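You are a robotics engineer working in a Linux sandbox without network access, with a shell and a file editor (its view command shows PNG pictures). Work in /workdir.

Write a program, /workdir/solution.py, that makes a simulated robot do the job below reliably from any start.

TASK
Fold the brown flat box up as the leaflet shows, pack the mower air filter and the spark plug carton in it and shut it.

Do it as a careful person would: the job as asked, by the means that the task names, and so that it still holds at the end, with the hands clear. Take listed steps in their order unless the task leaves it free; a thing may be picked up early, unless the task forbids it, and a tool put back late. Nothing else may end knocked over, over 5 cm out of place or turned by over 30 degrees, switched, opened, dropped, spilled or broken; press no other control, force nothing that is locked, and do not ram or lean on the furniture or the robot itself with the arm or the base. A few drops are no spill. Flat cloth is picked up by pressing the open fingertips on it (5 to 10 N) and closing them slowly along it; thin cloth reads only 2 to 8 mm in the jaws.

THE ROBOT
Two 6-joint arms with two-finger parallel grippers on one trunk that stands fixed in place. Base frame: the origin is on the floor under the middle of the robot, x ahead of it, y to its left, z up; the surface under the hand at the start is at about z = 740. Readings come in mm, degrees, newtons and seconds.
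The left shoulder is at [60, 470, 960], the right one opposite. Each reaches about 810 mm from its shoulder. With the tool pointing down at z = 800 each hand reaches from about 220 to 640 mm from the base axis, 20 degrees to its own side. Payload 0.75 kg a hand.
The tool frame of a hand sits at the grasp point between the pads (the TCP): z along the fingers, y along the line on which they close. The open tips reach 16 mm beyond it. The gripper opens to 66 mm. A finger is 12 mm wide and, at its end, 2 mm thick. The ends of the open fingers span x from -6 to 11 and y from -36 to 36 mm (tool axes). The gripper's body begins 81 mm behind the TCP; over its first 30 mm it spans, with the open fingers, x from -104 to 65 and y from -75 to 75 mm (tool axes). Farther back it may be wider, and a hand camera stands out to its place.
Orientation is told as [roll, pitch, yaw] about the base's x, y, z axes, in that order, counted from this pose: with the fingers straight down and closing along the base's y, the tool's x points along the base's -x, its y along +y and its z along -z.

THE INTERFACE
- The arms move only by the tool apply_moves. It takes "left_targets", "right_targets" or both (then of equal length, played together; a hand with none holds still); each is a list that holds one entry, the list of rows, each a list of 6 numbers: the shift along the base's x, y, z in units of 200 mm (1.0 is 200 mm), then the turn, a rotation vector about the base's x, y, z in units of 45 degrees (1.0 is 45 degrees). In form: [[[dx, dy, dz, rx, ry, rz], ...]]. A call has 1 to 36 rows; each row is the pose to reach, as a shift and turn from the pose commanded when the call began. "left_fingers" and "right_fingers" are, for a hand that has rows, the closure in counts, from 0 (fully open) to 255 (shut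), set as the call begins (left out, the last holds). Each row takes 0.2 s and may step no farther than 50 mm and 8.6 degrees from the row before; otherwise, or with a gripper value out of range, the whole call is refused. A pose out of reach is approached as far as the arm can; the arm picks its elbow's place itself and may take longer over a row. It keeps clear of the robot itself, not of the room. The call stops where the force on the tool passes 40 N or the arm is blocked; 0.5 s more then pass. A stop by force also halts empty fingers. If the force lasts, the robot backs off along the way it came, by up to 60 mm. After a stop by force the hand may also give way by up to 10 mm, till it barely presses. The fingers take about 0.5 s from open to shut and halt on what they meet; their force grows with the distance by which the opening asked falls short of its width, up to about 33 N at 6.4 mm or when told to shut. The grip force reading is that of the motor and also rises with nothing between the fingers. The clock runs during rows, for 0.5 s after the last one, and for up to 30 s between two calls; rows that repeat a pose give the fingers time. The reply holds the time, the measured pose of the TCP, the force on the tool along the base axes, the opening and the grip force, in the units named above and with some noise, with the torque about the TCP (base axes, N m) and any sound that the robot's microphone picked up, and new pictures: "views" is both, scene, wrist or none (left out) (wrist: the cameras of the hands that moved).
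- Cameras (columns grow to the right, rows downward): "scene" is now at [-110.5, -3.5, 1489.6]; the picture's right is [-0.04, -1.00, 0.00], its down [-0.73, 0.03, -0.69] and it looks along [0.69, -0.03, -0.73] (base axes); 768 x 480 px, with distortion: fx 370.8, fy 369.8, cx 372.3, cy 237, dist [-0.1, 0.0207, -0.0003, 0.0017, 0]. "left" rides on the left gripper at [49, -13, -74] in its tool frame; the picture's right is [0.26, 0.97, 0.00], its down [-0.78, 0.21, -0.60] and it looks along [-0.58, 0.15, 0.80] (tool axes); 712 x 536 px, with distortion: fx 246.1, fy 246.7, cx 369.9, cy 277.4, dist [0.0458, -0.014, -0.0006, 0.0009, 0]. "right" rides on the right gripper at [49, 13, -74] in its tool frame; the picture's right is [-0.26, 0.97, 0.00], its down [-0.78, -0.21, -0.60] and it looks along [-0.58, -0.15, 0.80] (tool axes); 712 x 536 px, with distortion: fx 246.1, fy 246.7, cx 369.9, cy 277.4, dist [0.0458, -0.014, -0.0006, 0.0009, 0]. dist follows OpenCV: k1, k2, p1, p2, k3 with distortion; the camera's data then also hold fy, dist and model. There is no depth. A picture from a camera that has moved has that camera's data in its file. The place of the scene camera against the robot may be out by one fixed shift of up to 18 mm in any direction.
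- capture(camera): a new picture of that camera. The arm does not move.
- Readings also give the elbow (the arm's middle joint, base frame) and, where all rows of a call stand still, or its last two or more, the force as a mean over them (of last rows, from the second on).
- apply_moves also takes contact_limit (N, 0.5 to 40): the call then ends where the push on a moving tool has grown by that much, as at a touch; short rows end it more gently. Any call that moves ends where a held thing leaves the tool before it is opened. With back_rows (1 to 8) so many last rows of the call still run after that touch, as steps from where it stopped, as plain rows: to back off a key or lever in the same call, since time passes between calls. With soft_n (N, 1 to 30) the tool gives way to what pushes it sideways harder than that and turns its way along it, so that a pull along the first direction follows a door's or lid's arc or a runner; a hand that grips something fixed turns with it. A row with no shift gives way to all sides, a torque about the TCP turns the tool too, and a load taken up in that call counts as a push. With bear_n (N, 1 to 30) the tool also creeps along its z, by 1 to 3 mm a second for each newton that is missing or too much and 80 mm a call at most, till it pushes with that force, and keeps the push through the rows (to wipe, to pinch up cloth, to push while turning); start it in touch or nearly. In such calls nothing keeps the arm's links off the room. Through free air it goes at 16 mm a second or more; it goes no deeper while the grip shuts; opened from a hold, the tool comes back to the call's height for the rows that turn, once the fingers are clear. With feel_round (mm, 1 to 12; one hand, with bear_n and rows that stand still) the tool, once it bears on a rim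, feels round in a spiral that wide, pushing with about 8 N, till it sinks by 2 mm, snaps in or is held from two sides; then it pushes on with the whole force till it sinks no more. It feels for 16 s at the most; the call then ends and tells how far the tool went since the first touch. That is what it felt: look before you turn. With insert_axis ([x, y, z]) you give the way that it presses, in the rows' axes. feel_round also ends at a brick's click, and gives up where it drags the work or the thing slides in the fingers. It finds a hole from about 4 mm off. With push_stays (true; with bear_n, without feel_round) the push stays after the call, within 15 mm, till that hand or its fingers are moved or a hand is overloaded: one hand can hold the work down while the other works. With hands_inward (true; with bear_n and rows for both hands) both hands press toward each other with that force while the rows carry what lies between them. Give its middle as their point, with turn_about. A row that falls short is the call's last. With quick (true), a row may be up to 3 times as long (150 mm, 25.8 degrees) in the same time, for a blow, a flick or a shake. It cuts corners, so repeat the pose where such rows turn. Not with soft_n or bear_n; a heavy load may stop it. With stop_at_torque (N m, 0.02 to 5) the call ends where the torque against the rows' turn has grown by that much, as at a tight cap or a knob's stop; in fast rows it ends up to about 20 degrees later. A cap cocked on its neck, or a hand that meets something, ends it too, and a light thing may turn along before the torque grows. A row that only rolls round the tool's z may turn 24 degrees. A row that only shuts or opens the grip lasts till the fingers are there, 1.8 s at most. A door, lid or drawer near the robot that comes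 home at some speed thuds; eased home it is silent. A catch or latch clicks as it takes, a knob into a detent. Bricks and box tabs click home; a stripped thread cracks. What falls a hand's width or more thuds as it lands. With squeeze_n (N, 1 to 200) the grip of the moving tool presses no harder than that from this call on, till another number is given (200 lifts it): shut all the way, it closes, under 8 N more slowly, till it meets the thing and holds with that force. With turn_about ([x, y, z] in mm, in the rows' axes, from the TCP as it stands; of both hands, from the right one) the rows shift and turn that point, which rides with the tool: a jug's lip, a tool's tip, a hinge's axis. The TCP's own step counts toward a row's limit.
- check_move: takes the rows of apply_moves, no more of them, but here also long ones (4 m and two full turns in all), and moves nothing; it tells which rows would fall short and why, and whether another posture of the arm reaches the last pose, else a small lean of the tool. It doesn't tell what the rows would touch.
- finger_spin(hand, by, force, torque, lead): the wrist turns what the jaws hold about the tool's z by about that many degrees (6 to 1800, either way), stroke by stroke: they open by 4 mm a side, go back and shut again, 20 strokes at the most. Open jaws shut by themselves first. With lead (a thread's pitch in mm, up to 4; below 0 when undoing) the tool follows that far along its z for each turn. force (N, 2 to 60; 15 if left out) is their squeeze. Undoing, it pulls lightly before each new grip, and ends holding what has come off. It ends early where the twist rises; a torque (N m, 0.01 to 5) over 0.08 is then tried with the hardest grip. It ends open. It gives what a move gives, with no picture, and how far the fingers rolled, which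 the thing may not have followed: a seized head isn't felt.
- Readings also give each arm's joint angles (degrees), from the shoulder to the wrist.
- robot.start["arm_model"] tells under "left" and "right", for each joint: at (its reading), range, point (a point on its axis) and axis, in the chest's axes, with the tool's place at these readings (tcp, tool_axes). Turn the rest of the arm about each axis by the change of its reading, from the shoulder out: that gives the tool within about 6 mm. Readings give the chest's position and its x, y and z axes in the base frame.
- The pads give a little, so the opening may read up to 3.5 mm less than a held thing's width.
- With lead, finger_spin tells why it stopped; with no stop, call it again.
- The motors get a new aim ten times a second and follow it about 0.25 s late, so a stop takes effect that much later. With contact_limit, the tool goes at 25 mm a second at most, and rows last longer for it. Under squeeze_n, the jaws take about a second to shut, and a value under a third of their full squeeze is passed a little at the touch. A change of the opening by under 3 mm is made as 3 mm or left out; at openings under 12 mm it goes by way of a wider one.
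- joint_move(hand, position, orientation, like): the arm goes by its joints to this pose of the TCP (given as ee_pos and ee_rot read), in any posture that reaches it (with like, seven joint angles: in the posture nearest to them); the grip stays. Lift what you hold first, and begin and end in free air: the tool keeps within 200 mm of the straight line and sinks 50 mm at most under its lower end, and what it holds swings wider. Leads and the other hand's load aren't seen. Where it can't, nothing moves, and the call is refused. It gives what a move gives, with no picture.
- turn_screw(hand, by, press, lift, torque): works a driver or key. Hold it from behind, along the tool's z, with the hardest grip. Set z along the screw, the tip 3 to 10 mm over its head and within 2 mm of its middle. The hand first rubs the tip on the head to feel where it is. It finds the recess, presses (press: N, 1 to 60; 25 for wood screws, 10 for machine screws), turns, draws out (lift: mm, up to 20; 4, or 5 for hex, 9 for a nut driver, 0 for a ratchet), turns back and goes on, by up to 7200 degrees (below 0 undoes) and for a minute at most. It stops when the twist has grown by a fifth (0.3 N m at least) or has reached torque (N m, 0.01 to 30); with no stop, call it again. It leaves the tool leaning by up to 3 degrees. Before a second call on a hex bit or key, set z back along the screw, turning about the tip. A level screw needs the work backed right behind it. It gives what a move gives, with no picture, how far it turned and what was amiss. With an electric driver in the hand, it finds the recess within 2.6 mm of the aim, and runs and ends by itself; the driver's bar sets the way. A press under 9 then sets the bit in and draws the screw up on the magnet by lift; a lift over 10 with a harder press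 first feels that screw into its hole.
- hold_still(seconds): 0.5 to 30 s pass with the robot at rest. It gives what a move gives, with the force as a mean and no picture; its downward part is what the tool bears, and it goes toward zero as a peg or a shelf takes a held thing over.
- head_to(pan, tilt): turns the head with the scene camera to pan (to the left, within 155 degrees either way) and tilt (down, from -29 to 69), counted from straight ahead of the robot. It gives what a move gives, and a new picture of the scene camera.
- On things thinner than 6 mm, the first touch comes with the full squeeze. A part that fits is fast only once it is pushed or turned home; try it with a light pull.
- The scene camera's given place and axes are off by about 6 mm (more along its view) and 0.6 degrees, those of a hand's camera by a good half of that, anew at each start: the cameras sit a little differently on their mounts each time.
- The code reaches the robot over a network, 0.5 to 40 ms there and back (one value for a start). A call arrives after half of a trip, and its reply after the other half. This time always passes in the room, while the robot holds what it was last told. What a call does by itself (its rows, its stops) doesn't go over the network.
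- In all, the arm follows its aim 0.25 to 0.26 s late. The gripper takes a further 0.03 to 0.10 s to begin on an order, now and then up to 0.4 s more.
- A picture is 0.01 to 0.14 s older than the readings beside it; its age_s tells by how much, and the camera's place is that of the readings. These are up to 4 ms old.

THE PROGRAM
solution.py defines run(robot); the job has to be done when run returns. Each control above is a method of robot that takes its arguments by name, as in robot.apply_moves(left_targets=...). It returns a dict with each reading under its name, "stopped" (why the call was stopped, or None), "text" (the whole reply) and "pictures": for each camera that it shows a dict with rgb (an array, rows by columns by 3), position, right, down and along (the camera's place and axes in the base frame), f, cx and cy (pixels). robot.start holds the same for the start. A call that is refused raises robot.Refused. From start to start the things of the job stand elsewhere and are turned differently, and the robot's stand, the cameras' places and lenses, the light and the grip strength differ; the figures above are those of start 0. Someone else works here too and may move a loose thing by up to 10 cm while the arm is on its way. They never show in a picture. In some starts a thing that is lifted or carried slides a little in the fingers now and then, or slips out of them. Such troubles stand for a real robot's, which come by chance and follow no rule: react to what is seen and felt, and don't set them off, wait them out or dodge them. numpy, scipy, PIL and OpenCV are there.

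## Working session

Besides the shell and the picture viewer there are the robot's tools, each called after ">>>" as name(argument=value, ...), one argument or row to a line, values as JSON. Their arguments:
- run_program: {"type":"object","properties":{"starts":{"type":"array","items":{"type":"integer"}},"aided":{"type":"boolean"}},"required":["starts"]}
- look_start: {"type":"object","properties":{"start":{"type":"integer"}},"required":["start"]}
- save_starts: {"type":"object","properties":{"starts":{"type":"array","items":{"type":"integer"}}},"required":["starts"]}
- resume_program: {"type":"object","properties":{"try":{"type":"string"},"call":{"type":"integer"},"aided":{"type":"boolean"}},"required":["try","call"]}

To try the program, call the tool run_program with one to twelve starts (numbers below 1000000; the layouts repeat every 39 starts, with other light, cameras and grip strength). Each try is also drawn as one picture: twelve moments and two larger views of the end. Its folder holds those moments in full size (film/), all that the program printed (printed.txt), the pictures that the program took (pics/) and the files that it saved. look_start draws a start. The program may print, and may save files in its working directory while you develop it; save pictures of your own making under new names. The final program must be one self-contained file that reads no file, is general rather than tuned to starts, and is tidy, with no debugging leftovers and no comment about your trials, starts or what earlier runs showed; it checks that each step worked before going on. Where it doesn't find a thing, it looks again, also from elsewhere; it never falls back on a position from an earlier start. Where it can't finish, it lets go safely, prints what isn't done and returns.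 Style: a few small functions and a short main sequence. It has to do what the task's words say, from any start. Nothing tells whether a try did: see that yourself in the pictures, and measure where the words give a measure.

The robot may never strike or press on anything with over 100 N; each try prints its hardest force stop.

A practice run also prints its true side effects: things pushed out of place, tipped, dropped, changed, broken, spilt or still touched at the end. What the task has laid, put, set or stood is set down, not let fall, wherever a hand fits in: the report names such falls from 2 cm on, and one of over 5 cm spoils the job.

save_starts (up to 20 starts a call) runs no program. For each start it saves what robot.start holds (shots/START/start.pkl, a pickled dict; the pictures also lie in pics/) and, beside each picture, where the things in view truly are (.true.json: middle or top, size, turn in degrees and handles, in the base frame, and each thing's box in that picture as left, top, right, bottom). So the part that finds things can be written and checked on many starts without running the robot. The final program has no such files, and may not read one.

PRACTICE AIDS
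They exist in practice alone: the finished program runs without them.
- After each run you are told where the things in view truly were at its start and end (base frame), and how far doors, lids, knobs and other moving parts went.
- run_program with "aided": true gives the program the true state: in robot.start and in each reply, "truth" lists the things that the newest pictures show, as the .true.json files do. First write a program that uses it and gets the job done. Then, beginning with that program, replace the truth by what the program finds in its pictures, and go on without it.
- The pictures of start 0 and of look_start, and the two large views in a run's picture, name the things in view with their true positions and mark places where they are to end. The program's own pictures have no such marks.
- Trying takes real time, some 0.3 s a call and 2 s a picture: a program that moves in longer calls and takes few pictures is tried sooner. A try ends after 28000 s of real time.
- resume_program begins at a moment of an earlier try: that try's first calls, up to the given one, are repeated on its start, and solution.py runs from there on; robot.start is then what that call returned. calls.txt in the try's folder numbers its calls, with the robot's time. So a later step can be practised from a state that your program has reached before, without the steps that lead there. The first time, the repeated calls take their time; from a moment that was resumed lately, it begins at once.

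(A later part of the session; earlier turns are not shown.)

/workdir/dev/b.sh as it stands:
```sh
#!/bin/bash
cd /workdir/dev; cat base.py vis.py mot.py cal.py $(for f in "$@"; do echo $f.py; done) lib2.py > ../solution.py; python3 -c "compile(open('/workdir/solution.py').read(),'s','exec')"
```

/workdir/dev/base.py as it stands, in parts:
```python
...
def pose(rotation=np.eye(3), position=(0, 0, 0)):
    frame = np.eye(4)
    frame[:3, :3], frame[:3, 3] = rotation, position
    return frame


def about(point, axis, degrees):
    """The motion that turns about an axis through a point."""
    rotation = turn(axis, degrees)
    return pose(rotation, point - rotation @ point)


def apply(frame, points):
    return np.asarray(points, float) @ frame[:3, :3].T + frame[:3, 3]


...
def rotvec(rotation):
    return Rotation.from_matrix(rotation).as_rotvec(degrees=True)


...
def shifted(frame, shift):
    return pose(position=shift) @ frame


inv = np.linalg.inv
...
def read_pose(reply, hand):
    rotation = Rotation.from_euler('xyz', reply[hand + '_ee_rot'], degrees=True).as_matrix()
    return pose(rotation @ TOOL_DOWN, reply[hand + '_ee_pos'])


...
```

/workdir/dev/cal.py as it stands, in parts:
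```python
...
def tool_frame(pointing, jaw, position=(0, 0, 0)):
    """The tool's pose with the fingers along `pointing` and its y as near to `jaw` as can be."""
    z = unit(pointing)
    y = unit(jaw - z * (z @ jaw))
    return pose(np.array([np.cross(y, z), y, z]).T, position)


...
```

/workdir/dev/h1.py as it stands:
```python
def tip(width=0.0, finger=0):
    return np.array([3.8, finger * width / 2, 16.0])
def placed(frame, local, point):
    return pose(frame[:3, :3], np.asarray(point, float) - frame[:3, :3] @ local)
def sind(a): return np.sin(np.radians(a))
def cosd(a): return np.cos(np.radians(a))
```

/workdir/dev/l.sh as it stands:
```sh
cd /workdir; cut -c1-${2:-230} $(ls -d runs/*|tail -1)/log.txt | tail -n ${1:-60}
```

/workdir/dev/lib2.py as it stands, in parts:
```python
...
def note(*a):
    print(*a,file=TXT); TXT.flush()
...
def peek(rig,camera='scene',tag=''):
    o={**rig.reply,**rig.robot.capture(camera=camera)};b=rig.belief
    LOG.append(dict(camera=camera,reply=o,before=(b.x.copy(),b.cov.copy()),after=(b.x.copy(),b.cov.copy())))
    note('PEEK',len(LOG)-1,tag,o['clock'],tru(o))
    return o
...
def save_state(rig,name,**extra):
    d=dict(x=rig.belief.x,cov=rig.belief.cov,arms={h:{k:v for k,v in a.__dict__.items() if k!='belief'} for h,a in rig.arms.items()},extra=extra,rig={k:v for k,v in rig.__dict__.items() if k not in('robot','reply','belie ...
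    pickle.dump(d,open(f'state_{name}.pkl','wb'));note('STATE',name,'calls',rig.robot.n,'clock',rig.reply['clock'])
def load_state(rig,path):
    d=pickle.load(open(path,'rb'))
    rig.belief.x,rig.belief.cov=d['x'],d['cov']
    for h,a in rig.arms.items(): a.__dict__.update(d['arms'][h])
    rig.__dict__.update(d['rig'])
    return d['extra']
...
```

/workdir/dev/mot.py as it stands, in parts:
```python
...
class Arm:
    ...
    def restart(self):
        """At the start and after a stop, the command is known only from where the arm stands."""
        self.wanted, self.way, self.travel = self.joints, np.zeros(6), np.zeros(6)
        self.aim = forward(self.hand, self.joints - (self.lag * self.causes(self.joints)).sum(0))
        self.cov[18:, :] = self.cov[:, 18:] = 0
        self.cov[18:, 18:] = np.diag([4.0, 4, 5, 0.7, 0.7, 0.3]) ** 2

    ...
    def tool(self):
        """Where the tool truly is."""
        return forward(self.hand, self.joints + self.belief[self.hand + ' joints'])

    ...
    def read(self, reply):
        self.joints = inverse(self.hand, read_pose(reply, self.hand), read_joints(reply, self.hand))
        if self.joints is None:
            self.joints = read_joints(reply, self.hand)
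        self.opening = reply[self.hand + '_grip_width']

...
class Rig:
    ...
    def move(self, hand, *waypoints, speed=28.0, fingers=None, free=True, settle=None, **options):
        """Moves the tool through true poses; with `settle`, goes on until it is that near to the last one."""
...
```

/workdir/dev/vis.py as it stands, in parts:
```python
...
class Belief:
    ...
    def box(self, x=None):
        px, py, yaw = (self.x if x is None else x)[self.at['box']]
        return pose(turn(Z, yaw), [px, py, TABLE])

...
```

```bash
cd /workdir/dev; cat mot.py cal.py h1.py lib2.py e5.py
```

```text
# ---------------------------------------------------------------- moving

class Trouble(Exception):
    """A step did not work and cannot be mended."""


def gravity(hand, joints):
    """Roughly the torque (N m) that the arm's weight puts on each joint."""
    tool, points, axes = chain(hand, joints)
    masses = ((0.8, (points[0] + points[2]) / 2, 1), (0.9, (points[2] + points[3]) / 2, 2), (0.9, apply(tool, [-10, 0, -110]), 5))
    return np.array([sum(mass * np.cross(centre - points[j], -Z) @ axes[j] / 102 for mass, centre, last in masses if j <= last)
                     for j in range(6)])


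def jacobian(hand, joints):
    """The tool's shift (base axes) and turn (its own axes) for one degree of each joint."""
    tool, points, axes = chain(hand, joints)
    return np.vstack([np.radians(np.cross(axes, tool[:3, 3] - points)).T, (axes @ tool[:3, :3]).T])


class Arm:
    """One arm. Its joints come to rest off their command, by a bias, a sag under the arm's weight and a play from
    friction. A Kalman filter learns these, and the error of `aim`, the commanded pose; the rows make up for them."""

    def __init__(self, hand, belief, reply):
        self.hand, self.belief = hand, belief
        self.read(reply)
        self.lag = np.array([[-0.1, 0, 0, 0, -0.1, 0], [0, 0.2, 0.06, 0.6, 0.3, 0], [0.15, 1.0, 0.45, 0.2, 0.2, 0.2]])
        self.cov = np.diag(np.r_[[0.1, 0.3, 0.3, 0.1, 0.1, 0.1], [0, 0.05, 0.08, 0.2, 0.2, 0],
                                 [0.05, 0.2, 0.15, 0.07, 0.07, 0.07], np.zeros(6)] ** 2)
        self.restart()

    def restart(self):
        """At the start and after a stop, the command is known only from where the arm stands."""
        self.wanted, self.way, self.travel = self.joints, np.zeros(6), np.zeros(6)
        self.aim = forward(self.hand, self.joints - (self.lag * self.causes(self.joints)).sum(0))
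        self.cov[18:, :] = self.cov[:, 18:] = 0
        self.cov[18:, 18:] = np.diag([4.0, 4, 5, 0.7, 0.7, 0.3]) ** 2

    def causes(self, joints):
        return np.array([np.ones(6), gravity(self.hand, joints), -self.way])

    def tool(self):
        """Where the tool truly is."""
        return forward(self.hand, self.joints + self.belief[self.hand + ' joints'])

    def goal(self):
        """Where the tool was last asked to be."""
        return forward(self.hand, self.wanted + self.belief[self.hand + ' joints'])

    def solve(self, path, joints=None):
        """The joint readings along a path of true tool poses; None if the arm cannot follow it."""
        zero = self.belief[self.hand + ' joints']
        joints, result = self.wanted if joints is None else joints, []
        for tool in path:
            following = inverse(self.hand, tool, joints + zero)
            if following is None:
                return None
            following = following - zero
            if ((following < JOINT_LOW + [3, 3, 16, 3, 3, 3]).any() or (following > JOINT_HIGH - 3).any()
                    or np.abs(following - joints).max() > 30):
                return None
            joints = following
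            result.append(joints)
        return result

    def rows(self, course):
        """The rows for a course of joint readings."""
        start, rows = self.aim, []
        for joints in course:
            step = joints - self.wanted
            self.travel = np.where(step * self.travel >= 0, self.travel + step, step)
            self.way = np.clip(self.way + step / 0.12, -1, 1)
            self.cov[range(6), range(6)] += np.array([1, 6, 6, 2, 3, 2]) ** 2 * 1e-4 * min(np.abs(step[:5]).max(), 3)
            self.wanted = joints
            aim = forward(self.hand, joints - (self.lag * self.causes(joints)).sum(0))
            distance, angle = gap(self.aim, aim)
            self.aim = between(self.aim, aim, 1 / max(1, distance / 49, angle / 8.4))
            rows.append([*(self.aim[:3, 3] - start[:3, 3]) / 200, *rotvec(self.aim[:3, :3] @ start[:3, :3].T) / 45])
        return rows

    def read(self, reply):
        self.joints = inverse(self.hand, read_pose(reply, self.hand), read_joints(reply, self.hand))
        if self.joints is None:
            self.joints = read_joints(reply, self.hand)
        self.opening = reply[self.hand + '_grip_width']

    def learn(self):
        """After a move through free air: learns from the joints that moved how far they trail."""
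        moved = (np.abs(self.way) == 1) & (np.abs(self.travel) > 0.2)
        sent, causes = inverse(self.hand, self.aim, self.joints), self.causes(self.joints)
        if sent is None or not moved.any():
            return
        slopes = np.hstack([*map(np.diag, causes), np.linalg.pinv(jacobian(self.hand, sent))])[moved]
        surprise = (self.joints - sent - (self.lag * causes).sum(0))[moved]
        gain = self.cov @ slopes.T @ inv(slopes @ self.cov @ slopes.T + np.eye(moved.sum()) * 0.07 ** 2)
        change = gain @ surprise
        self.cov -= gain @ slopes @ self.cov
        self.lag += change[:18].reshape(3, 6)
        self.lag[2] = np.clip(self.lag[2], 0.05, 2.0)
        self.aim = shifted(self.aim @ pose(from_rotvec(change[21:])), change[18:21])


def sample(start, waypoints, speed):
    """Poses, one for each row, along straight lines through the waypoints at `speed` mm a row, easing in at the end."""
    corners = [start, *waypoints]
    lengths = [max(d / speed, a / min(5.5, speed * 0.5), 1e-6) for d, a in map(gap, corners, corners[1:])]
    marks = np.r_[0, np.cumsum(lengths)]
    easing = [d for d in (1.5 / speed, 5 / speed, 12 / speed, 24 / speed) if d < min(1.6, marks[-1] * 0.8) and speed > 3]
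    steady = marks[-1] - max(easing, default=0)
    times = np.r_[np.linspace(0, steady, int(np.ceil(steady)) + 1)[1:], marks[-1] - np.array([0, *easing][-2::-1])]
    legs = np.clip(np.searchsorted(marks, times) - 1, 0, len(lengths) - 1)
    return [between(corners[i], corners[i + 1], (t - marks[i]) / lengths[i]) for i, t in zip(legs, times)]


class Rig:
    """The robot with what is known about it and about the box."""

    def __init__(self, robot):
        self.robot, self.reply, self.belief = robot, robot.start, Belief()
        self.arms = {hand: Arm(hand, self.belief, robot.start) for hand in SIDE}

    def play(self, courses, fingers=None, free=True, **options):
        """Plays courses of joint readings, for one hand or both together."""
        count = max(map(len, courses.values()))
        courses = {hand: [course[min(i, len(course) - 1)] for i in range(count + 1)] for hand, course in courses.items()}
        for first in range(0, count + 1, 36):
            call = {hand + '_targets': [self.arms[hand].rows(course[first:first + 36])] for hand, course in courses.items()}
            call.update({hand + '_fingers': int(round(255 * (1 - width / 66))) for hand, width in (fingers or {}).items()})
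            self.reply = self.robot.apply_moves(**call, **options)
            for arm in self.arms.values():
                arm.read(self.reply)
            if self.reply['stopped'] or 'out of reach' in self.reply['text']:
                for hand in courses:
                    self.arms[hand].restart()
                note('stopped', self.reply['stopped'] or self.reply['text'])
                return False
        for hand in courses if free else ():
            self.arms[hand].learn()
        return True

    def move(self, hand, *waypoints, speed=28.0, fingers=None, free=True, settle=None, **options):
        """Moves the tool through true poses; with `settle`, goes on until it is that near to the last one."""
        arm = self.arms[hand]
        course = arm.solve(sample(arm.goal(), waypoints, speed))
        if course is None:
            raise Trouble(f'the {hand} arm cannot follow its path')
        done = self.play({hand: course}, None if fingers is None else {hand: fingers}, free, **options)
        for _ in range(4 if done and settle else 0):
            if gap(arm.tool(), arm.goal())[0] < settle:
                break
            arm.wanted = arm.joints
            self.play({hand: [course[-1]]})
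        note(hand, 'goal', apply(inv(self.belief.box()), apply(arm.goal(), [0,0,16])), 'err', (arm.tool()-arm.goal())[:3,3]@self.belief.box()[:3,:3], 'F', np.array(self.reply[hand+'_contact_force']), 'w', arm.opening, 'dq', arm.joints-arm.wanted, 'way', ''.join('+' if w==1 else '-' if w==-1 else '.' for w in arm.way), 't', self.reply['clock'])
        return done

    def look(self, camera, reaches=(12, 8, 5, 3, 3)):
        """Takes a picture and fits the box to it. Returns how many edge points agree."""
        reply = {**self.reply, **self.robot.capture(camera=camera)}
        before = self.belief.x.copy(), self.belief.cov.copy()
        agreed = self.belief.update(camera, reply, reaches)
        keep_look(self, camera, reply, before, agreed)
        return agreed


# ---------------------------------------------------------------- getting to know the arms

def tool_frame(pointing, jaw, position=(0, 0, 0)):
    """The tool's pose with the fingers along `pointing` and its y as near to `jaw` as can be."""
    z = unit(pointing)
    y = unit(jaw - z * (z @ jaw))
    return pose(np.array([np.cross(y, z), y, z]).T, position)


def park(hand):
    return pose(TOOL_DOWN, [340, 400 * SIDE[hand], 1000])


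def survey_poses(rig, hand):
    """Tool poses of varied lean and roll from which the hand's camera sees the flat box."""
    arm, middle = rig.arms[hand], apply(rig.belief.box(), [0, 20 + 50 * SIDE[hand], 0])
    heading = unit((middle - shoulder(hand)) * [1, 1, 0])
    across = np.cross(Z, heading)
    poses = []
    for lean, swing, roll in ((10, 0, 20), (45, 25, -50), (20, -25, 70), (35, 0, 0), (5, 15, -20)):
        pointing = turn(heading, swing * SIDE[hand]) @ turn(across, -lean) @ -Z
        frame = tool_frame(pointing, turn(Z, roll * SIDE[hand]) @ across)
        sight = frame[:3, :3] @ unit([-0.25, 0, 1])
        place = middle - sight * 130 / -sight[2]
        place[0] = np.clip(place[0], 290 + 120 * pointing[0], 440)
        for _ in range(40):
            joints = inverse(hand, shifted(frame, place))
            if joints is not None and joints[2] > 40:
                break
            place = place + unit((shoulder(hand) - place) * [0.3, 1, 0]) * 10
        poses.append(shifted(frame, place))
    return poses


def survey(rig):
    """Finds the flat box and learns the arms' and cameras' errors from it."""
    belief = rig.belief
    for hand in SIDE:
        view = View(rig.robot.start['pictures'][hand])
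        shift = mount_shift(view, inv(read_pose(rig.robot.start, hand)) @ view.pose)
        belief.expect(hand + ' mount', [*shift, 0, 0, 0], [0.7, 0.7, 1.0, 0.25, 0.25, 0.25])
    rig.play({hand: arm.solve(sample(arm.goal(), [park(hand)], 28)) for hand, arm in rig.arms.items()})
    reply = rig.robot.head_to(pan=3, tilt=54)
    belief.expect('box', find_flat_box(View(reply['pictures']['scene'])), [20, 20, 4])
    belief.update('scene', reply)
    for hand in SIDE:
        for count, tool in enumerate(survey_poses(rig, hand)):
            try:
                rig.move(hand, tool)
            except Trouble:
                note('skip')
                continue
            rig.look(hand, (40, 25, 12, 6, 3, 3) if count < 3 else (12, 6, 3, 3))
        note(hand, belief[hand + ' joints'], belief.doubt(hand + ' joints'), belief[hand + ' mount'], *rig.arms[hand].lag)
        rig.move(hand, park(hand))

def tip(width=0.0, finger=0):
    return np.array([3.8, finger * width / 2, 16.0])
def placed(frame, local, point):
    return pose(frame[:3, :3], np.asarray(point, float) - frame[:3, :3] @ local)
def sind(a): return np.sin(np.radians(a))
def cosd(a): return np.cos(np.radians(a))

import pickle,os
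np.set_printoptions(precision=1,suppress=True,linewidth=220)
LOG=[]
TXT=open('log.txt','w')
def note(*a):
    print(*a,file=TXT); TXT.flush()
TN={'right side':'side+','left side':'side-','front wall':'front','wall top':'rim','inner wall':'inner','back wall':'back','lid':'lid','lid flap':'flap',
 'right front ear':'front ear+','left front ear':'front ear-','right back ear':'back ear+','left back ear':'back ear-','right lid wing':'wing+','left lid wing':'wing-'}
def tru(o):
    f={TN[t['name'][15:]]:t['now'] for t in o.get('truth',[]) if t['name'][15:] in TN}
    b=[t for t in o.get('truth',[]) if t['name']=='brown flat box']
    return (f"{b[0]['centre']} {b[0]['yaw']:.0f} t{b[0]['tilt']} " if b else '')+' '.join(f'{k}={f[k]:.0f}' for k in NAMES if k in f and abs(f[k])>0.7)
def keep_look(rig,camera,reply,before,agreed):
    b=rig.belief
    LOG.append(dict(camera=camera,reply=reply,before=before,after=(b.x.copy(),b.cov.copy())))
    note('LOOK',len(LOG)-1,camera,agreed,b.last[3:] if agreed else '',b['box'],' '.join(f'{k}={v:.0f}' for k,v in b.folds().items() if abs(v)>0.7),'| TRUE',tru(reply))
def peek(rig,camera='scene',tag=''):
    o={**rig.reply,**rig.robot.capture(camera=camera)};b=rig.belief
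    LOG.append(dict(camera=camera,reply=o,before=(b.x.copy(),b.cov.copy()),after=(b.x.copy(),b.cov.copy())))
    note('PEEK',len(LOG)-1,tag,o['clock'],tru(o))
    return o
def dump():
    pickle.dump(LOG,open('log.pkl','wb'))
def save_state(rig,name,**extra):
    d=dict(x=rig.belief.x,cov=rig.belief.cov,arms={h:{k:v for k,v in a.__dict__.items() if k!='belief'} for h,a in rig.arms.items()},extra=extra,rig={k:v for k,v in rig.__dict__.items() if k not in('robot','reply','belief','arms')})
    pickle.dump(d,open(f'state_{name}.pkl','wb'));note('STATE',name,'calls',rig.robot.n,'clock',rig.reply['clock'])
def load_state(rig,path):
    d=pickle.load(open(path,'rb'))
    rig.belief.x,rig.belief.cov=d['x'],d['cov']
    for h,a in rig.arms.items(): a.__dict__.update(d['arms'][h])
    rig.__dict__.update(d['rig'])
    return d['extra']
class Counted:
    def __init__(s,r): s.r=r;s.n=0;s.start=r.start;s.Refused=r.Refused
    def __getattr__(s,k):
        f=getattr(s.r,k)
        def g(*a,**kw):
            s.n+=1;return f(*a,**kw)
        return g
def run(robot):
    import traceback
    rig=Rig(Counted(robot))
    try: main(rig)
    except Exception: note(traceback.format_exc())
    dump()
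def main(rig):
    load_state(rig,'/workdir/runs/008_start4/state_cal.pkl')
    B=rig.belief.box()
    H=tool_frame([0,1,-1.3],-X)
    rig.move('right',B@placed(H,tip(),[20,-40,60]),fingers=0)
    rig.move('right',B@placed(H,tip(),[20,-40,8]),settle=1)
    rig.move('right',B@placed(H,tip(),[20,-40,-5]),speed=5,free=False)
    F=tool_frame([-sind(15),0,-cosd(15)],X);t=tip(66,1)
    def at(x,z): return B@placed(F,t,[x,40,z])
    rig.move('left',at(150,60))
    rig.move('left',at(148,5),settle=1)
    rig.move('left',at(148,-1.5),speed=3,free=False)
    rig.move('left',at(138,-1.5),speed=3,free=False)
    peek(rig,'left','touch')
    def arc(a0,a1,r=46): return [at(91.5+r*cosd(a),r*sind(a)) for a in np.linspace(a0,a1,5)]
    rig.move('left',*arc(0,15),speed=3,free=False)
    peek(rig,'left','15')
    rig.move('left',*arc(15,30),speed=3,free=False)
    peek(rig,'scene','30')
    rig.move('left',at(150,28),speed=3,free=False)
    peek(rig,'scene','released')
    rig.robot.hold_still(seconds=10)
    peek(rig,'scene','10s')
    save_state(rig,'a')
```

View /workdir/start0/pics/000_scene.png

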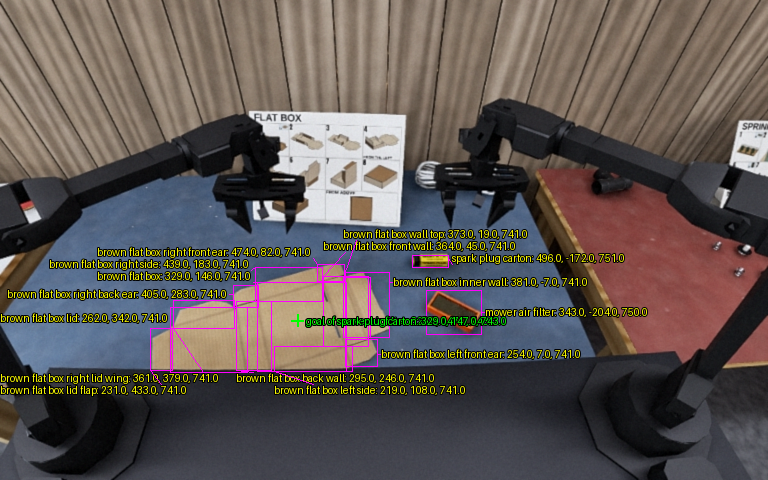

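```bash
cd /workdir; cat runs/009_start4/log.txt; ls runs/009_start4 runs/009_start4/film; cat dev/v.py dev/dbg.py dev/view.py; python3 -c "
import json
for t in json.load(open('shots/4/pics/000_scene.true.json')): print(t)" | cut -c1-420 | head -40
```

```text
right goal [ 20.  -37.   62.3] err [-0.  -0.2 -1. ] F [-4.2 -6.1  1.9] w 0.0 dq [-0.1  0.2 -0.1  0.2  0.2  0.1] way ++-++- t 57.4
right goal [ 20.  -37.   10.3] err [-0.7 -0.3 -0.1] F [-4.4 -5.9  2.5] w 0.0 dq [ 0.1 -0.1  0.1 -0.3  0.1  0.5] way .+-.-+ t 60.2
right goal [ 20.  -37.   -2.7] err [ 3.3  3.2 11.2] F [-4.5 -8.8 10.8] w 0.0 dq [ 0.1 -0.9 -0.3 -0.1  0.2  0.6] way .+-+-- t 61.8
left goal [118.1  36.2  68.5] err [-1.5  0.2 -0.4] F [-7.4  3.7 -0.1] w 66.1 dq [ 0.1 -0.   0.2  0.1 -0.   0.1] way ++-++- t 65.9
left goal [116.1  36.2  13.5] err [-0.6 -0.5  0.3] F [ 1.2 -0.6  2.4] w 66.1 dq [ 0.1 -0.1  0.  -0.  -0.  -0.2] way .+...- t 68.7
left goal [116.1  36.2   7. ] err [-0.5  0.3  3.3] F [-2.1  2.6 10. ] w 65.5 dq [ 0.  -0.4  0.1 -0.   0.4 -0. ] way .+.+-- t 70.0
left goal [106.1  36.2   7. ] err [8.3 0.2 2.9] F [11.3 -1.2  2.9] w 66.1 dq [-0.8 -0.2 -0.4 -0.1 -0.2 -0.1] way +-++-+ t 71.5
PEEK 0 touch 71.5 [305.0, 95.0, 741.0] 21 t0 
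left goal [104.1  36.2  20.4] err [ 3.8  4.8 -7.4] F [ 6.2 -0.6 -5.5] w 66.1 dq [-0.6  1.  -0.2 -0.4  0.1  0.2] way +-+.++ t 73.3
PEEK 1 15 73.3 [303.0, 95.0, 741.0] 22 t0 side+=3
left goal [99.5 36.2 31.5] err [-0.1  1.7 -5.4] F [ 6.5 -5.3 -4.3] w 66.1 dq [-0.   0.7 -0.2 -0.2  0.   0.2] way +-+.++ t 75.0
PEEK 2 30 75.0 [303.0, 95.0, 741.0] 22 t0 
left goal [118.1  36.2  36.5] err [-0.7 -0.2 -0.3] F [-7.   5.   0.8] w 66.1 dq [ 0.1  0.   0.1 -0.1 -0.1  0.3] way -+--+- t 77.1
PEEK 3 released 77.1 [303.0, 95.0, 741.0] 22 t0 
PEEK 4 10s 77.1 [303.0, 95.0, 741.0] 22 t0 
STATE a calls 18 clock 77.1
runs/009_start4:
calls.txt
film
film.png
log.pkl
log.txt
pics
printed.txt
solution.py
state_a.pkl

runs/009_start4/film:
00_0s.png
01_8s.png
02_24s.png
03_33s.png
04_39s.png
05_47s.png
06_66s.png
07_72s.png
08_75s.png
09_77s.png
10_88s.png
11_88s.png
# v.py [run] idx...  : pictures of LOG entries with belief overlay (prefix r = raw)
from dbg import *
import glob
a=sys.argv[1:]
run=sorted(glob.glob('runs/*'))[-1]
if a[0].startswith('runs'): run=a.pop(0)
L=pickle.load(open(run+'/log.pkl','rb'))
ims=[]
for k in a:
    e=L[int(k.lstrip('r'))];b=Belief();b.x,b.cov=e['after'];o=e['reply'];c=e['camera'];v=View(o['pictures'][c])
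    C=inv(b.box())@b.camera(c,v,o);sc=2 if c=='scene' else 1
    im=cv2.resize(np.clip(v.rgb[...,::-1],0,255).astype(np.uint8),None,fx=sc,fy=sc,interpolation=cv2.INTER_CUBIC) if k[0]=='r' else overlay(v,C,b.folds(),sc)
    if c=='scene':
        u,w=(v.pixels(apply(inv(C),[0,50,30]))*sc).astype(int);u=np.clip(u-356,0,im.shape[1]-712);w=np.clip(w-300,0,im.shape[0]-536);im=im[w:w+536,u:u+712].copy()
    cv2.putText(im,k,(5,25),0,0.8,(0,0,255),2);ims.append(im)
sheet(ims,cols=int(os.environ.get('C',min(len(ims),3))),sc=float(os.environ.get('S',0.75 if len(ims)>2 else 1)))
import sys,pickle,os
HERE=os.path.dirname(os.path.abspath(__file__))
for f in os.environ.get('PARTS','base vis').split(): exec(open(f'{HERE}/{f}.py').read())
np.set_printoptions(precision=1,suppress=True,linewidth=200)
TN={'right side':'side+','left side':'side-','front wall':'front','wall top':'rim','inner wall':'inner','back wall':'back','lid':'lid','lid flap':'flap',
 'right front ear':'front ear+','left front ear':'front ear-','right back ear':'back ear+','left back ear':'back ear-','right lid wing':'wing+','left lid wing':'wing-'}
def true_state(things):
    folds={};A=[];B=[];box=None
    for t in things:
        n=t['name']
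        if n=='brown flat box': box=t
        if n[15:] in TN: folds[TN[n[15:]]]=t['now']
    if box is None: return None,folds
    F=panel_frames(folds)
    piv={'side+':(91.5,0),'side-':(-91.5,0),'front':(0,-81.5),'back':(0,81.6),'lid':(0,130.6),'rim':(0,-130.5),'front ear+':(116.7,-78.2),'front ear-':(-116.7,-78.2),'back ear+':(116.7,78.3),'back ear-':(-116.7,78.3),'wing+':(87,207.3),'wing-':(-87,207.3),'flap':(0,283.6),'inner':(0,-137.3)}
    A=[np.array([0,0.])];B=[box['centre'][:2]]
    for t in things:
        k=TN.get(t['name'][15:])
        if k:
            p=PANELS[k][0];ok=True
            while p not in(None,'bottom'):
                ok&=p in folds;p=PANELS[p][0]
            if ok: A.append(apply(F[k],[*piv[k],1.5])[:2]);B.append(t['pivot'][:2])
    A=np.array(A);B=np.array(B);a=A-A.mean(0);b=B-B.mean(0)
    y=np.degrees(np.arctan2((a[:,0]*b[:,1]-a[:,1]*b[:,0]).sum(),(a*b).sum())) if len(A)>2 else box['yaw']
    R=turn(Z,y)
    return pose(R,[*(B.mean(0)-R[:2,:2]@A.mean(0)),TABLE]),folds
def overlay(view,camera,folds,scale=1,fit=None):
    im=np.clip(view.rgb[...,::-1],0,255).astype(np.uint8).copy()
    im=cv2.resize(im,None,fx=scale,fy=scale)
    o,flat,n,behind,_=visible_edges(view,camera,folds)
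    px=view.pixels(apply(inv(camera),place_edges(o,flat,folds)))
    for p,b in zip(px,behind): cv2.circle(im,tuple(int(v) for v in ((p+0.5)*scale-0.5)*16),16,(0,0,255) if b<0 else (0,160,0),-1,cv2.LINE_AA,4)
    return im
def sheet(ims,cols=2,name='tmp/v.png',sc=1):
    h=max(i.shape[0] for i in ims);w=max(i.shape[1] for i in ims)
    ims=[cv2.copyMakeBorder(i,0,h-i.shape[0],0,w-i.shape[1],0) for i in ims]
    while len(ims)%cols: ims.append(ims[0]*0)
    a=np.vstack([np.hstack(ims[i:i+cols]) for i in range(0,len(ims),cols)])
    cv2.imwrite(name,cv2.resize(a,None,fx=sc,fy=sc,interpolation=cv2.INTER_AREA))
import sys,cv2,numpy as np,glob
# view.py rundir cols scale name1 name2 ...
d=sys.argv[1];cols=int(sys.argv[2]);sc=float(sys.argv[3])
ims=[]
for n in sys.argv[4:]:
    for f in sorted(glob.glob(f'{d}/pics/{n}.png')) or sorted(glob.glob(f'{d}/{n}')):
        a=cv2.imread(f)
        c=np.zeros((536,768,3),np.uint8); 
        if a.shape[0]>536 or a.shape[1]>768:
            k=min(536/a.shape[0],768/a.shape[1]);a=cv2.resize(a,None,fx=k,fy=k,interpolation=cv2.INTER_AREA)
        c[:a.shape[0],:a.shape[1]]=a
        c=cv2.resize(c,None,fx=sc,fy=sc,interpolation=cv2.INTER_AREA)
        cv2.putText(c,f.split('/')[-1][:-4],(5,18),0,0.6,(0,0,255),2)
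        ims.append(c)
while len(ims)%cols: ims.append(ims[0]*0)
cv2.imwrite('tmp/v.png',np.vstack([np.hstack(ims[i:i+cols]) for i in range(0,len(ims),cols)]))
time_s
things
```

```bash
cd /workdir; python3 - <<'E'
import json
d=json.load(open('shots/4/pics/000_scene.true.json'))
for t in d['things']: print(str(t)[:330])
E
cat > dev/e6.py <<'E'
def main(rig):
    load_state(rig,'/workdir/runs/008_start4/state_cal.pkl')
    B=rig.belief.box()
    def at(tilt,w,z,x=80):
        F=tool_frame([sind(tilt),0,-cosd(tilt)],X)
        return B@placed(F,tip(w,-1),[x,0,z])
    rig.move('left',at(-4,66,60),fingers=66)
    rig.move('left',at(-4,66,9),settle=1)
    rig.move('left',at(-4,66,-4),speed=3,free=False)
    peek(rig,'left','touch')
    rig.move('left',at(-4,66,-4),speed=3,free=False,fingers=0,squeeze_n=7)
    note(rig.reply['left_grasp_force'])
    w=rig.arms['left'].opening
    peek(rig,'left','squeezed')
    for a in (5,15,30,45):
        rig.move('left',at(a,w,-4,x=80+(66-w)/2),speed=4,free=False)
        note(rig.reply['left_grasp_force'], apply(inv(B)@rig.arms['left'].tool(),[tip(rig.arms['left'].opening,s) for s in(-1,1)]).ravel())
        peek(rig,'left',str(a))
    rig.move('left',at(45,w,-4,x=80+(66-w)/2),fingers=66,free=False)
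    rig.move('left',shifted(at(45,w,-4,x=80+(66-w)/2),B[:3,:3]@[-30,0,50]),free=False)
    peek(rig,'left','released')
    rig.robot.hold_still(seconds=10)
    peek(rig,'scene','10s')
    save_state(rig,'a')
E
dev/b.sh h1 e6
```

```text
{'name': 'brown flat box', 'centre': [303.0, 89.0, 741.0], 'size': [183.0, 163.0, 3.0], 'yaw': 20.0, 'tilt': 0, 'foot_top_z': [740.0, 743.0], 'box': [277, 276, 373, 355]}
{'name': 'mower air filter', 'centre': [387.0, -162.0, 750.0], 'size': [110.0, 52.0, 20.0], 'yaw': -9.0, 'tilt': 0, 'foot_top_z': [740.0, 760.0], 'box': [422, 263, 449, 311]}
{'name': 'brown flat box inside', 'top': [302.0, 91.0, 743.0], 'size': [156.0, 126.0], 'yaw': 20.0}
{'name': 'spark plug carton', 'centre': [323.0, -303.0, 751.0], 'size': [88.0, 22.0, 22.0], 'yaw': -81.0, 'tilt': 0, 'foot_top_z': [740.0, 762.0], 'box': [482, 301, 525, 320]}
{'name': 'brown flat box right side', 'centre': [412.0, 129.0, 741.0], 'moves': 'turns', 'axis': [0.35, -0.94, 0.0], 'pivot': [389.0, 121.0, 741.0], 'now': 0.0, 'shut_open': [90.0, 0.0], 'box': [275, 260, 345, 294]}
{'name': 'brown flat box front wall', 'centre': [340.0, -11.0, 741.0], 'moves': 'turns', 'axis': [-0.94, -0.35, 0.0], 'pivot': [331.0, 13.0, 741.0], 'now': -0.0, 'shut_open': [90.0, 0.0], 'box': [346, 269, 396, 345]}
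{'name': 'brown flat box wall top', 'centre': [349.0, -37.0, 741.0], 'moves': 'turns', 'axis': [-0.94, -0.35, 0.0], 'pivot': [348.0, -33.0, 741.0], 'now': -0.0, 'shut_open': [90.0, 0.0], 'box': [367, 270, 398, 336]}
{'name': 'brown flat box right front ear', 'centre': [449.0, 28.0, 741.0], 'handles': [[453.0, 6.0, 741.0]], 'moves': 'turns', 'axis': [-0.94, -0.35, 0.0], 'pivot': [440.0, 56.0, 741.0], 'now': -0.0, 'shut_open': [90.0, 0.0], 'box': [340, 257, 369, 275]}
{'name': 'brown flat box back wall', 'centre': [266.0, 189.0, 741.0], 'moves': 'turns', 'axis': [0.94, 0.35, 0.0], 'pivot': [275.0, 166.0, 741.0], 'now': -0.0, 'shut_open': [90.0, 0.0], 'box': [255, 295, 291, 354]}
{'name': 'brown flat box inner wall', 'centre': [359.0, -62.0, 741.0], 'handles': [[364.0, -78.0, 741.0]], 'moves': 'turns', 'axis': [-0.94, -0.35, 0.0], 'pivot': [351.0, -40.0, 741.0], 'now': -0.0, 'shut_open': [90.0, 0.0], 'box': [370, 267, 418, 335]}
{'name': 'brown flat box left side', 'centre': [194.0, 49.0, 741.0], 'moves': 'turns', 'axis': [-0.35, 0.94, 0.0], 'pivot': [217.0, 58.0, 741.0], 'now': 0.0, 'shut_open': [90.0, 0.0], 'box': [339, 345, 376, 356]}
{'name': 'brown flat box right back ear', 'centre': [375.0, 228.0, 741.0], 'handles': [[364.0, 247.0, 741.0]], 'moves': 'turns', 'axis': [0.94, 0.35, 0.0], 'pivot': [386.0, 203.0, 741.0], 'now': 0.0, 'shut_open': [90.0, 0.0], 'box': [251, 278, 278, 300]}
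{'name': 'brown flat box left front ear', 'centre': [231.0, -52.0, 741.0], 'handles': [[248.0, -70.0, 741.0]], 'moves': 'turns', 'axis': [-0.94, -0.35, 0.0], 'pivot': [220.0, -25.0, 741.0], 'now': -0.0, 'shut_open': [90.0, 0.0], 'box': [372, 337, 406, 356]}
{'name': 'leaflet', 'centre': [635.0, 157.0, 873.0], 'size': [420.0, 193.0, 265.0], 'yaw': -86.0, 'tilt': 0, 'foot_top_z': [740.0, 1005.0], 'box': [207, 111, 389, 239]}
{'name': 'brown flat box lid', 'centre': [231.0, 284.0, 741.0], 'moves': 'turns', 'axis': [0.94, 0.35, 0.0], 'pivot': [258.0, 212.0, 741.0], 'now': -0.0, 'shut_open': [90.0, 0.0], 'box': [185, 301, 266, 354]}
{'name': 'brown flat box right lid wing', 'centre': [330.0, 323.0, 741.0], 'handles': [[339.0, 339.0, 741.0]], 'moves': 'turns', 'axis': [0.35, -0.94, 0.0], 'pivot': [313.0, 314.0, 741.0], 'now': 0.0, 'shut_open': [90.0, 0.0], 'box': [189, 293, 253, 321]}
```

>>> resume_program(
  try="runs/008_start4",
  call=22,
  aided=true,
)

```text
start 4: the program ran to its end; ended at 92 s after 23 calls; force stops 0; side effects: none; picture: runs/010_start4/film.png
truly, at the start (base frame, mm): brown flat box middle [303.0, 89.0, 741.0], turned 20.0 degrees; mower air filter middle [387.0, -162.0, 750.0], turned -9.0 degrees; brown flat box inside top [302.0, 91.0, 743.0], turned 20.0 degrees; spark plug carton middle [323.0, -303.0, 751.0], turned -81.0 degrees; brown flat box right side middle [412.0, 129.0, 741.0], turned to 0.0 degrees (shut 90.0, open 0.0); brown flat box front wall middle [340.0, -11.0, 741.0], turned to -0.0 degrees (shut 90.0, open 0.0); brown flat box wall top middle [349.0, -37.0, 741.0], turned to -0.0 degrees (shut 90.0, open 0.0); brown flat box right front ear middle [449.0, 28.0, 741.0], turned to -0.0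 degrees (shut 90.0, open 0.0); brown flat box back wall middle [266.0, 189.0, 741.0], turned to -0.0 degrees (shut 90.0, open 0.0); brown flat box inner wall middle [359.0, -62.0, 741.0], turned to -0.0 degrees (shut 90.0, open 0.0); brown flat box left side middle [194.0, 49.0, 741.0], turned to 0.0 degrees (shut 90.0, open 0.0); brown flat box right back ear middle [375.0, 228.0, 741.0], turned to 0.0 degrees (shut 90.0, open 0.0); brown flat box left front ear middle [231.0, -52.0, 741.0], turned to -0.0 degrees (shut 90.0, open 0.0); leaflet middle [635.0, 157.0, 873.0], turned -86.0 degrees; brown flat box lid middle [231.0, 284.0, 741.0], turned to -0.0 degrees (shut 90.0, open 0.0); brown flat box right lid wing middle [330.0, 323.0, 741.0], turned to 0.0 degrees (shut 90.0, open 0.0)
truly, at the end (base frame, mm): brown flat box middle [290.0, 85.0, 742.0], turned 18.0 degrees; mower air filter middle [387.0, -162.0, 750.0], turned -9.0 degrees; brown flat box inside top [289.0, 87.0, 743.0], turned 18.0 degrees; spark plug carton middle [323.0, -303.0, 751.0], turned -81.0 degrees; brown flat box right side middle [400.0, 122.0, 742.0], turned to 0.6 degrees (shut 90.0, open 0.0); brown flat box right front ear middle [434.0, 20.0, 742.0], turned to 0.1 degrees (shut 90.0, open 0.0); brown flat box right back ear middle [366.0, 222.0, 742.0], turned to 0.1 degrees (shut 90.0, open 0.0); brown flat box front wall middle [323.0, -16.0, 742.0], turned to 0.0 degrees (shut 90.0, open 0.0); brown flat box back wall middle [256.0, 186.0, 742.0], turned to -0.0 degrees (shut 90.0, open 0.0); brown flat box wall top middle [332.0, -42.0, 742.0], turned to -0.0 degrees (shut 90.0, open 0.0); brown flat box inner wall middle [341.0, -68.0, 742.0], turned to -0.0 degrees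 (shut 90.0, open 0.0); brown flat box right lid wing middle [324.0, 318.0, 742.0], turned to 0.0 degrees (shut 90.0, open 0.0); brown flat box left front ear middle [214.0, -53.0, 742.0], turned to 0.0 degrees (shut 90.0, open 0.0); brown flat box lid middle [224.0, 282.0, 741.0], turned to 0.0 degrees (shut 90.0, open 0.0); leaflet middle [635.0, 157.0, 873.0], turned -86.0 degrees; brown flat box lid flap middle [194.0, 373.0, 741.0], turned to 0.0 degrees (shut 90.0, open 0.0)
truly, parts that move: brown flat box right side turns from 90 (shut) to 0 (open) degrees: 0 at the start, 0 to 8.6 on the way, 0.6 at the end; brown flat box front wall turns from 90 (shut) to 0 (open) degrees: -0 at the start, -0 to 0.1 on the way, 0 at the end; brown flat box wall top turns from 90 (shut) to 0 (open) degrees: -0 at the start, -0 to -0 on the way, -0 at the end; brown flat box right front ear turns from 90 (shut) to 0 (open) degrees: -0 at the start, -0 to 0.1 on the way, 0.1 at the end; brown flat box back wall turns from 90 (shut) to 0 (open) degrees: -0 at the start, -0 to 0.1 on the way, -0 at the end; brown flat box inner wall turns from 90 (shut) to 0 (open) degrees: -0 at the start, -0 to -0 on the way, -0 at the end; brown flat box left side turns from 90 (shut) to 0 (open) degrees: 0 at the start, 0 to 0 on the way, 0 at the end; brown flat box right back ear turns from 90 (shut) to 0 (open) degrees: 0 at the start, 0 to 0.1 on the way, 0.1 at the end
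```

```bash
cd /workdir; dev/l.sh; python3 dev/v.py r0 r1 r2 r3 r5 r6
```

```text
left goal [112.9  -3.8  57.7] err [-1.3  0.3  1.3] F [-6.9  5.8  0.7] w 66.1 dq [ 0.  -0.3  0.3  0.3 -0.  -0.2] way ++-++- t 55.8
left goal [112.9  -3.8   6.7] err [ 0.5 -0.  -1.3] F [ 4.6 -4.2 -2.7] w 66.1 dq [-0.   0.1  0.  -0.1 -0.3  0.1] way .-.... t 61.1
left goal [112.9  -3.8  -6.3] err [ 1.5 -0.4  9.6] F [-10.6  10.9  17.5] w 65.0 dq [-0.  -1.1 -0.  -0.3  0.9  0.8] way .+..-. t 62.9
PEEK 0 touch 62.9 [303.0, 89.0, 741.0] 20 t0 
left goal [112.9  -3.8  -6.3] err [ 6.  -1.9  9. ] F [-1.8  6.4 16. ] w 45.5 dq [-0.3 -0.9 -0.3 -0.5  0.2 -0.1] way .+..-. t 68.6
8.6
PEEK 1 squeezed 68.6 [306.0, 89.0, 741.0] 20 t0 
left goal [112.9  -3.8  -2. ] err [ 5.8 -2.   8.6] F [ 5.6 -1.8  7.3] w 45.5 dq [-0.4 -0.8 -0.3 -0.3  0.2 -0.4] way +-+--+ t 70.5
8.6 [ 96.2  -2.1   4.3 141.5  -2.2   8.8]
PEEK 2 5 70.5 [306.0, 89.0, 741.0] 20 t0 side+=9
left goal [112.2  -3.8   1.9] err [ 0.6 -3.7  7.3] F [ 2.9 -3.8 -0.2] w 30.4 dq [ 0.1 -0.8  0.  -0.3 -0.2  0.4] way +-+--+ t 73.0
0.0 [ 98.3  -4.1   5.1 127.6  -3.9  13.2]
PEEK 3 15 73.0 [306.0, 88.0, 742.0] 20 t0 
left goal [110.   -3.8   7.4] err [-1.1  1.6 -2.2] F [-0.9  2.6  3.1] w 0.2 dq [0.1 0.2 0.1 0.  0.2 0. ] way +++-++ t 75.5
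0.0 [108.8   1.7   5.2 109.    1.7   5.3]
PEEK 4 30 75.5 [308.0, 88.0, 741.0] 20 t0 
left goal [106.3  -3.8  12.1] err [-0.9 -0.7 -0.8] F [ 0.4 -1.9  1.9] w 0.2 dq [ 0.2  0.1  0.1 -0.4 -0.1  0.3] way +++-++ t 78.1
0.1 [105.4  -0.8  11.2 105.5  -0.8  11.4]
PEEK 5 45 78.1 [308.0, 88.0, 742.0] 20 t0 
left goal [106.3  -3.8  12.1] err [10.6 -1.9 14.8] F [ 3.4  5.2 20.6] w 62.8 dq [-0.6 -1.1 -0.  -2.2  1.2  0. ] way +++-++ t 79.4
left goal [76.3 -3.8 62.1] err [-0.6  0.4 -3.6] F [ 2.3 -5.3 -4.1] w 66.1 dq [ 0.1  0.5  0.1 -0.3 -0.2  0.3] way +-+++- t 81.3
PEEK 6 released 81.3 [290.0, 85.0, 742.0] 18 t0 
PEEK 7 10s 81.3 [290.0, 85.0, 742.0] 18 t0 
STATE a calls 23 clock 81.3
```

View /workdir/tmp/v.png

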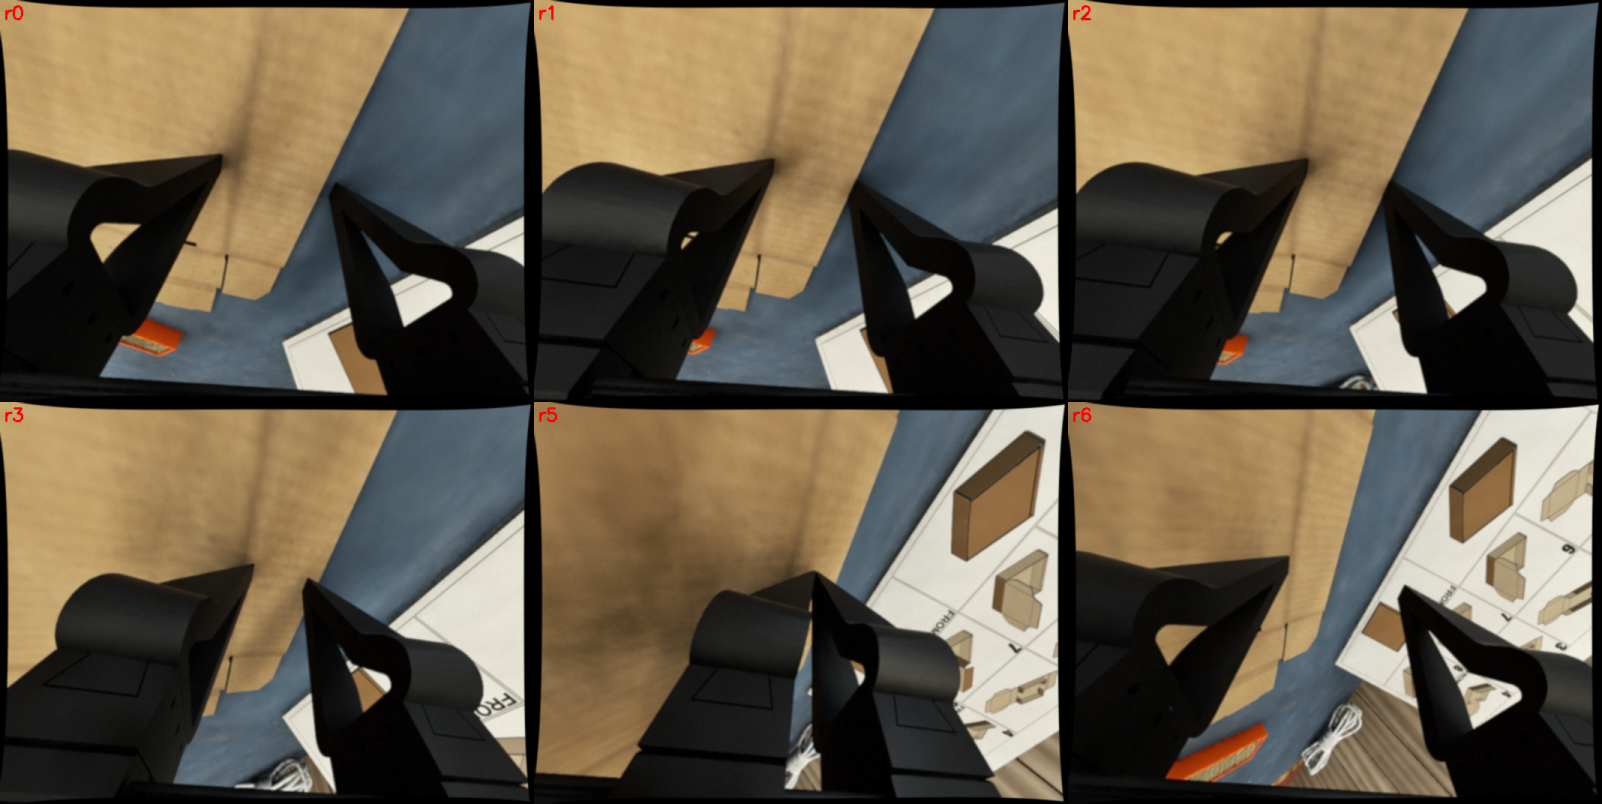

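```bash
cd /workdir; cat >> dev/h1.py <<'E'
def raw(rig,hand,motions,fingers=None,**opts):
    """motions: base-frame rigid motions of the tool relative to the start of the call"""
    arm=rig.arms[hand];T=arm.tool();R=read_pose(rig.reply,hand)
    rows=[]
    for M in motions:
        N=R@inv(T)@M@T
        rows.append([*(N[:3,3]-R[:3,3])/200,*rotvec(N[:3,:3]@R[:3,:3].T)/45])
    call={hand+'_targets':[rows]}
    if fingers is not None: call[hand+'_fingers']=int(round(255*(1-fingers/66)))
    rig.reply=rig.robot.apply_moves(**call,**opts)
    for a in rig.arms.values(): a.read(rig.reply)
    arm.restart()
    B=rig.belief.box();T=inv(B)@arm.tool()
    note('raw',hand,rig.reply['stopped'],'tips',*apply(T,[tip(arm.opening,s) for s in(-1,1)]),'z',T[:3,2]*57.3,'w',arm.opening,rig.reply[hand+'_grasp_force'],'F',np.array(rig.reply[hand+'_contact_force'])@B[:3,:3],'t',rig.reply['clock'])
I4=np.eye(4)
E
cat > dev/e7.py <<'E'
def main(rig):
    load_state(rig,'/workdir/runs/008_start4/state_cal.pkl')
    B=rig.belief.box()
    def at(tilt,w,z,x=78):
        F=tool_frame([sind(tilt),0,-cosd(tilt)],X)
        return B@placed(F,tip(w,-1),[x,0,z])
    rig.move('left',at(-2.5,66,60),fingers=66)
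    rig.move('left',at(-2.5,66,8),settle=1)
    raw(rig,'left',[I4]*10,bear_n=12,push_stays=True)
    note(rig.reply['text'])
    raw(rig,'left',[I4]*6,bear_n=12,push_stays=True,fingers=0,squeeze_n=4)
    peek(rig,'left','squeezed')
    for step in (10,10,10,10):
        arm=rig.arms['left'];p=apply(arm.tool(),tip(arm.opening,-1))
        raw(rig,'left',[about(p,-B[:3,1],a) for a in np.linspace(0,step,6)[1:]],bear_n=12,push_stays=True)
        peek(rig,'left')
    raw(rig,'left',[I4]*3,fingers=66)
    raw(rig,'left',[pose(position=B[:3,:3]@[-20*k,0,30*k]) for k in (.3,1,2)])
    peek(rig,'left','released')
    rig.robot.hold_still(seconds=10)
    peek(rig,'scene','10s')
    save_state(rig,'a')
E
dev/b.sh h1 e7
```

```text
(no output)
```

>>> resume_program(
  try="runs/008_start4",
  call=22,
  aided=true,
)

```text
start 4: the program ran to its end; ended at 93 s after 20 calls; force stops 0; side effects: none; picture: runs/011_start4/film.png
truly, at the start (base frame, mm): brown flat box middle [303.0, 89.0, 741.0], turned 20.0 degrees; mower air filter middle [387.0, -162.0, 750.0], turned -9.0 degrees; brown flat box inside top [302.0, 91.0, 743.0], turned 20.0 degrees; spark plug carton middle [323.0, -303.0, 751.0], turned -81.0 degrees; brown flat box right side middle [412.0, 129.0, 741.0], turned to 0.0 degrees (shut 90.0, open 0.0); brown flat box front wall middle [340.0, -11.0, 741.0], turned to -0.0 degrees (shut 90.0, open 0.0); brown flat box wall top middle [349.0, -37.0, 741.0], turned to -0.0 degrees (shut 90.0, open 0.0); brown flat box right front ear middle [449.0, 28.0, 741.0], turned to -0.0 degrees (shut 90.0, open 0.0); brown flat box back wall middle [266.0, 189.0, 741.0], turned to -0.0 degrees (shut 90.0, open 0.0); brown flat box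 inner wall middle [359.0, -62.0, 741.0], turned to -0.0 degrees (shut 90.0, open 0.0); brown flat box left side middle [194.0, 49.0, 741.0], turned to 0.0 degrees (shut 90.0, open 0.0); brown flat box right back ear middle [375.0, 228.0, 741.0], turned to 0.0 degrees (shut 90.0, open 0.0); brown flat box left front ear middle [231.0, -52.0, 741.0], turned to -0.0 degrees (shut 90.0, open 0.0); leaflet middle [635.0, 157.0, 873.0], turned -86.0 degrees; brown flat box lid middle [231.0, 284.0, 741.0], turned to -0.0 degrees (shut 90.0, open 0.0); brown flat box right lid wing middle [330.0, 323.0, 741.0], turned to 0.0 degrees (shut 90.0, open 0.0)
truly, at the end (base frame, mm): brown flat box middle [289.0, 79.0, 742.0], turned 18.0 degrees; mower air filter middle [387.0, -162.0, 750.0], turned -9.0 degrees; brown flat box inside top [288.0, 81.0, 743.0], turned 18.0 degrees; spark plug carton middle [323.0, -303.0, 751.0], turned -81.0 degrees; brown flat box right side middle [399.0, 116.0, 742.0], turned to 0.8 degrees (shut 90.0, open 0.0); brown flat box right back ear middle [365.0, 216.0, 742.0], turned to 0.0 degrees (shut 90.0, open 0.0); brown flat box right front ear middle [433.0, 14.0, 742.0], turned to -0.0 degrees (shut 90.0, open 0.0); brown flat box front wall middle [323.0, -22.0, 742.0], turned to -0.0 degrees (shut 90.0, open 0.0); brown flat box back wall middle [255.0, 180.0, 742.0], turned to 0.0 degrees (shut 90.0, open 0.0); brown flat box wall top middle [331.0, -48.0, 741.0], turned to 0.0 degrees (shut 90.0, open 0.0); brown flat box inner wall middle [340.0, -74.0, 742.0], turned to 0.0 degrees (shut 90.0, open 0.0); brown flat box right lid wing middle [323.0, 312.0, 742.0], turned to 0.0 degrees (shut 90.0, open 0.0); brown flat box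 lid middle [223.0, 276.0, 742.0], turned to -0.0 degrees (shut 90.0, open 0.0); brown flat box left front ear middle [213.0, -60.0, 742.0], turned to 0.0 degrees (shut 90.0, open 0.0); leaflet middle [635.0, 157.0, 873.0], turned -86.0 degrees; brown flat box lid flap middle [193.0, 367.0, 742.0], turned to 0.0 degrees (shut 90.0, open 0.0)
truly, parts that move: brown flat box right side turns from 90 (shut) to 0 (open) degrees: 0 at the start, 0 to 0.9 on the way, 0.8 at the end; brown flat box front wall turns from 90 (shut) to 0 (open) degrees: -0 at the start, -0 to -0 on the way, -0 at the end; brown flat box wall top turns from 90 (shut) to 0 (open) degrees: -0 at the start, -0 to -0 on the way, 0 at the end; brown flat box right front ear turns from 90 (shut) to 0 (open) degrees: -0 at the start, -0 to -0 on the way, -0 at the end; brown flat box back wall turns from 90 (shut) to 0 (open) degrees: -0 at the start, -0 to 0.1 on the way, 0 at the end; brown flat box inner wall turns from 90 (shut) to 0 (open) degrees: -0 at the start, -0 to -0 on the way, 0 at the end; brown flat box left side turns from 90 (shut) to 0 (open) degrees: 0 at the start, 0 to 0 on the way, 0 at the end; brown flat box right back ear turns from 90 (shut) to 0 (open) degrees: 0 at the start, 0 to 0 on the way, 0 at the end
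```

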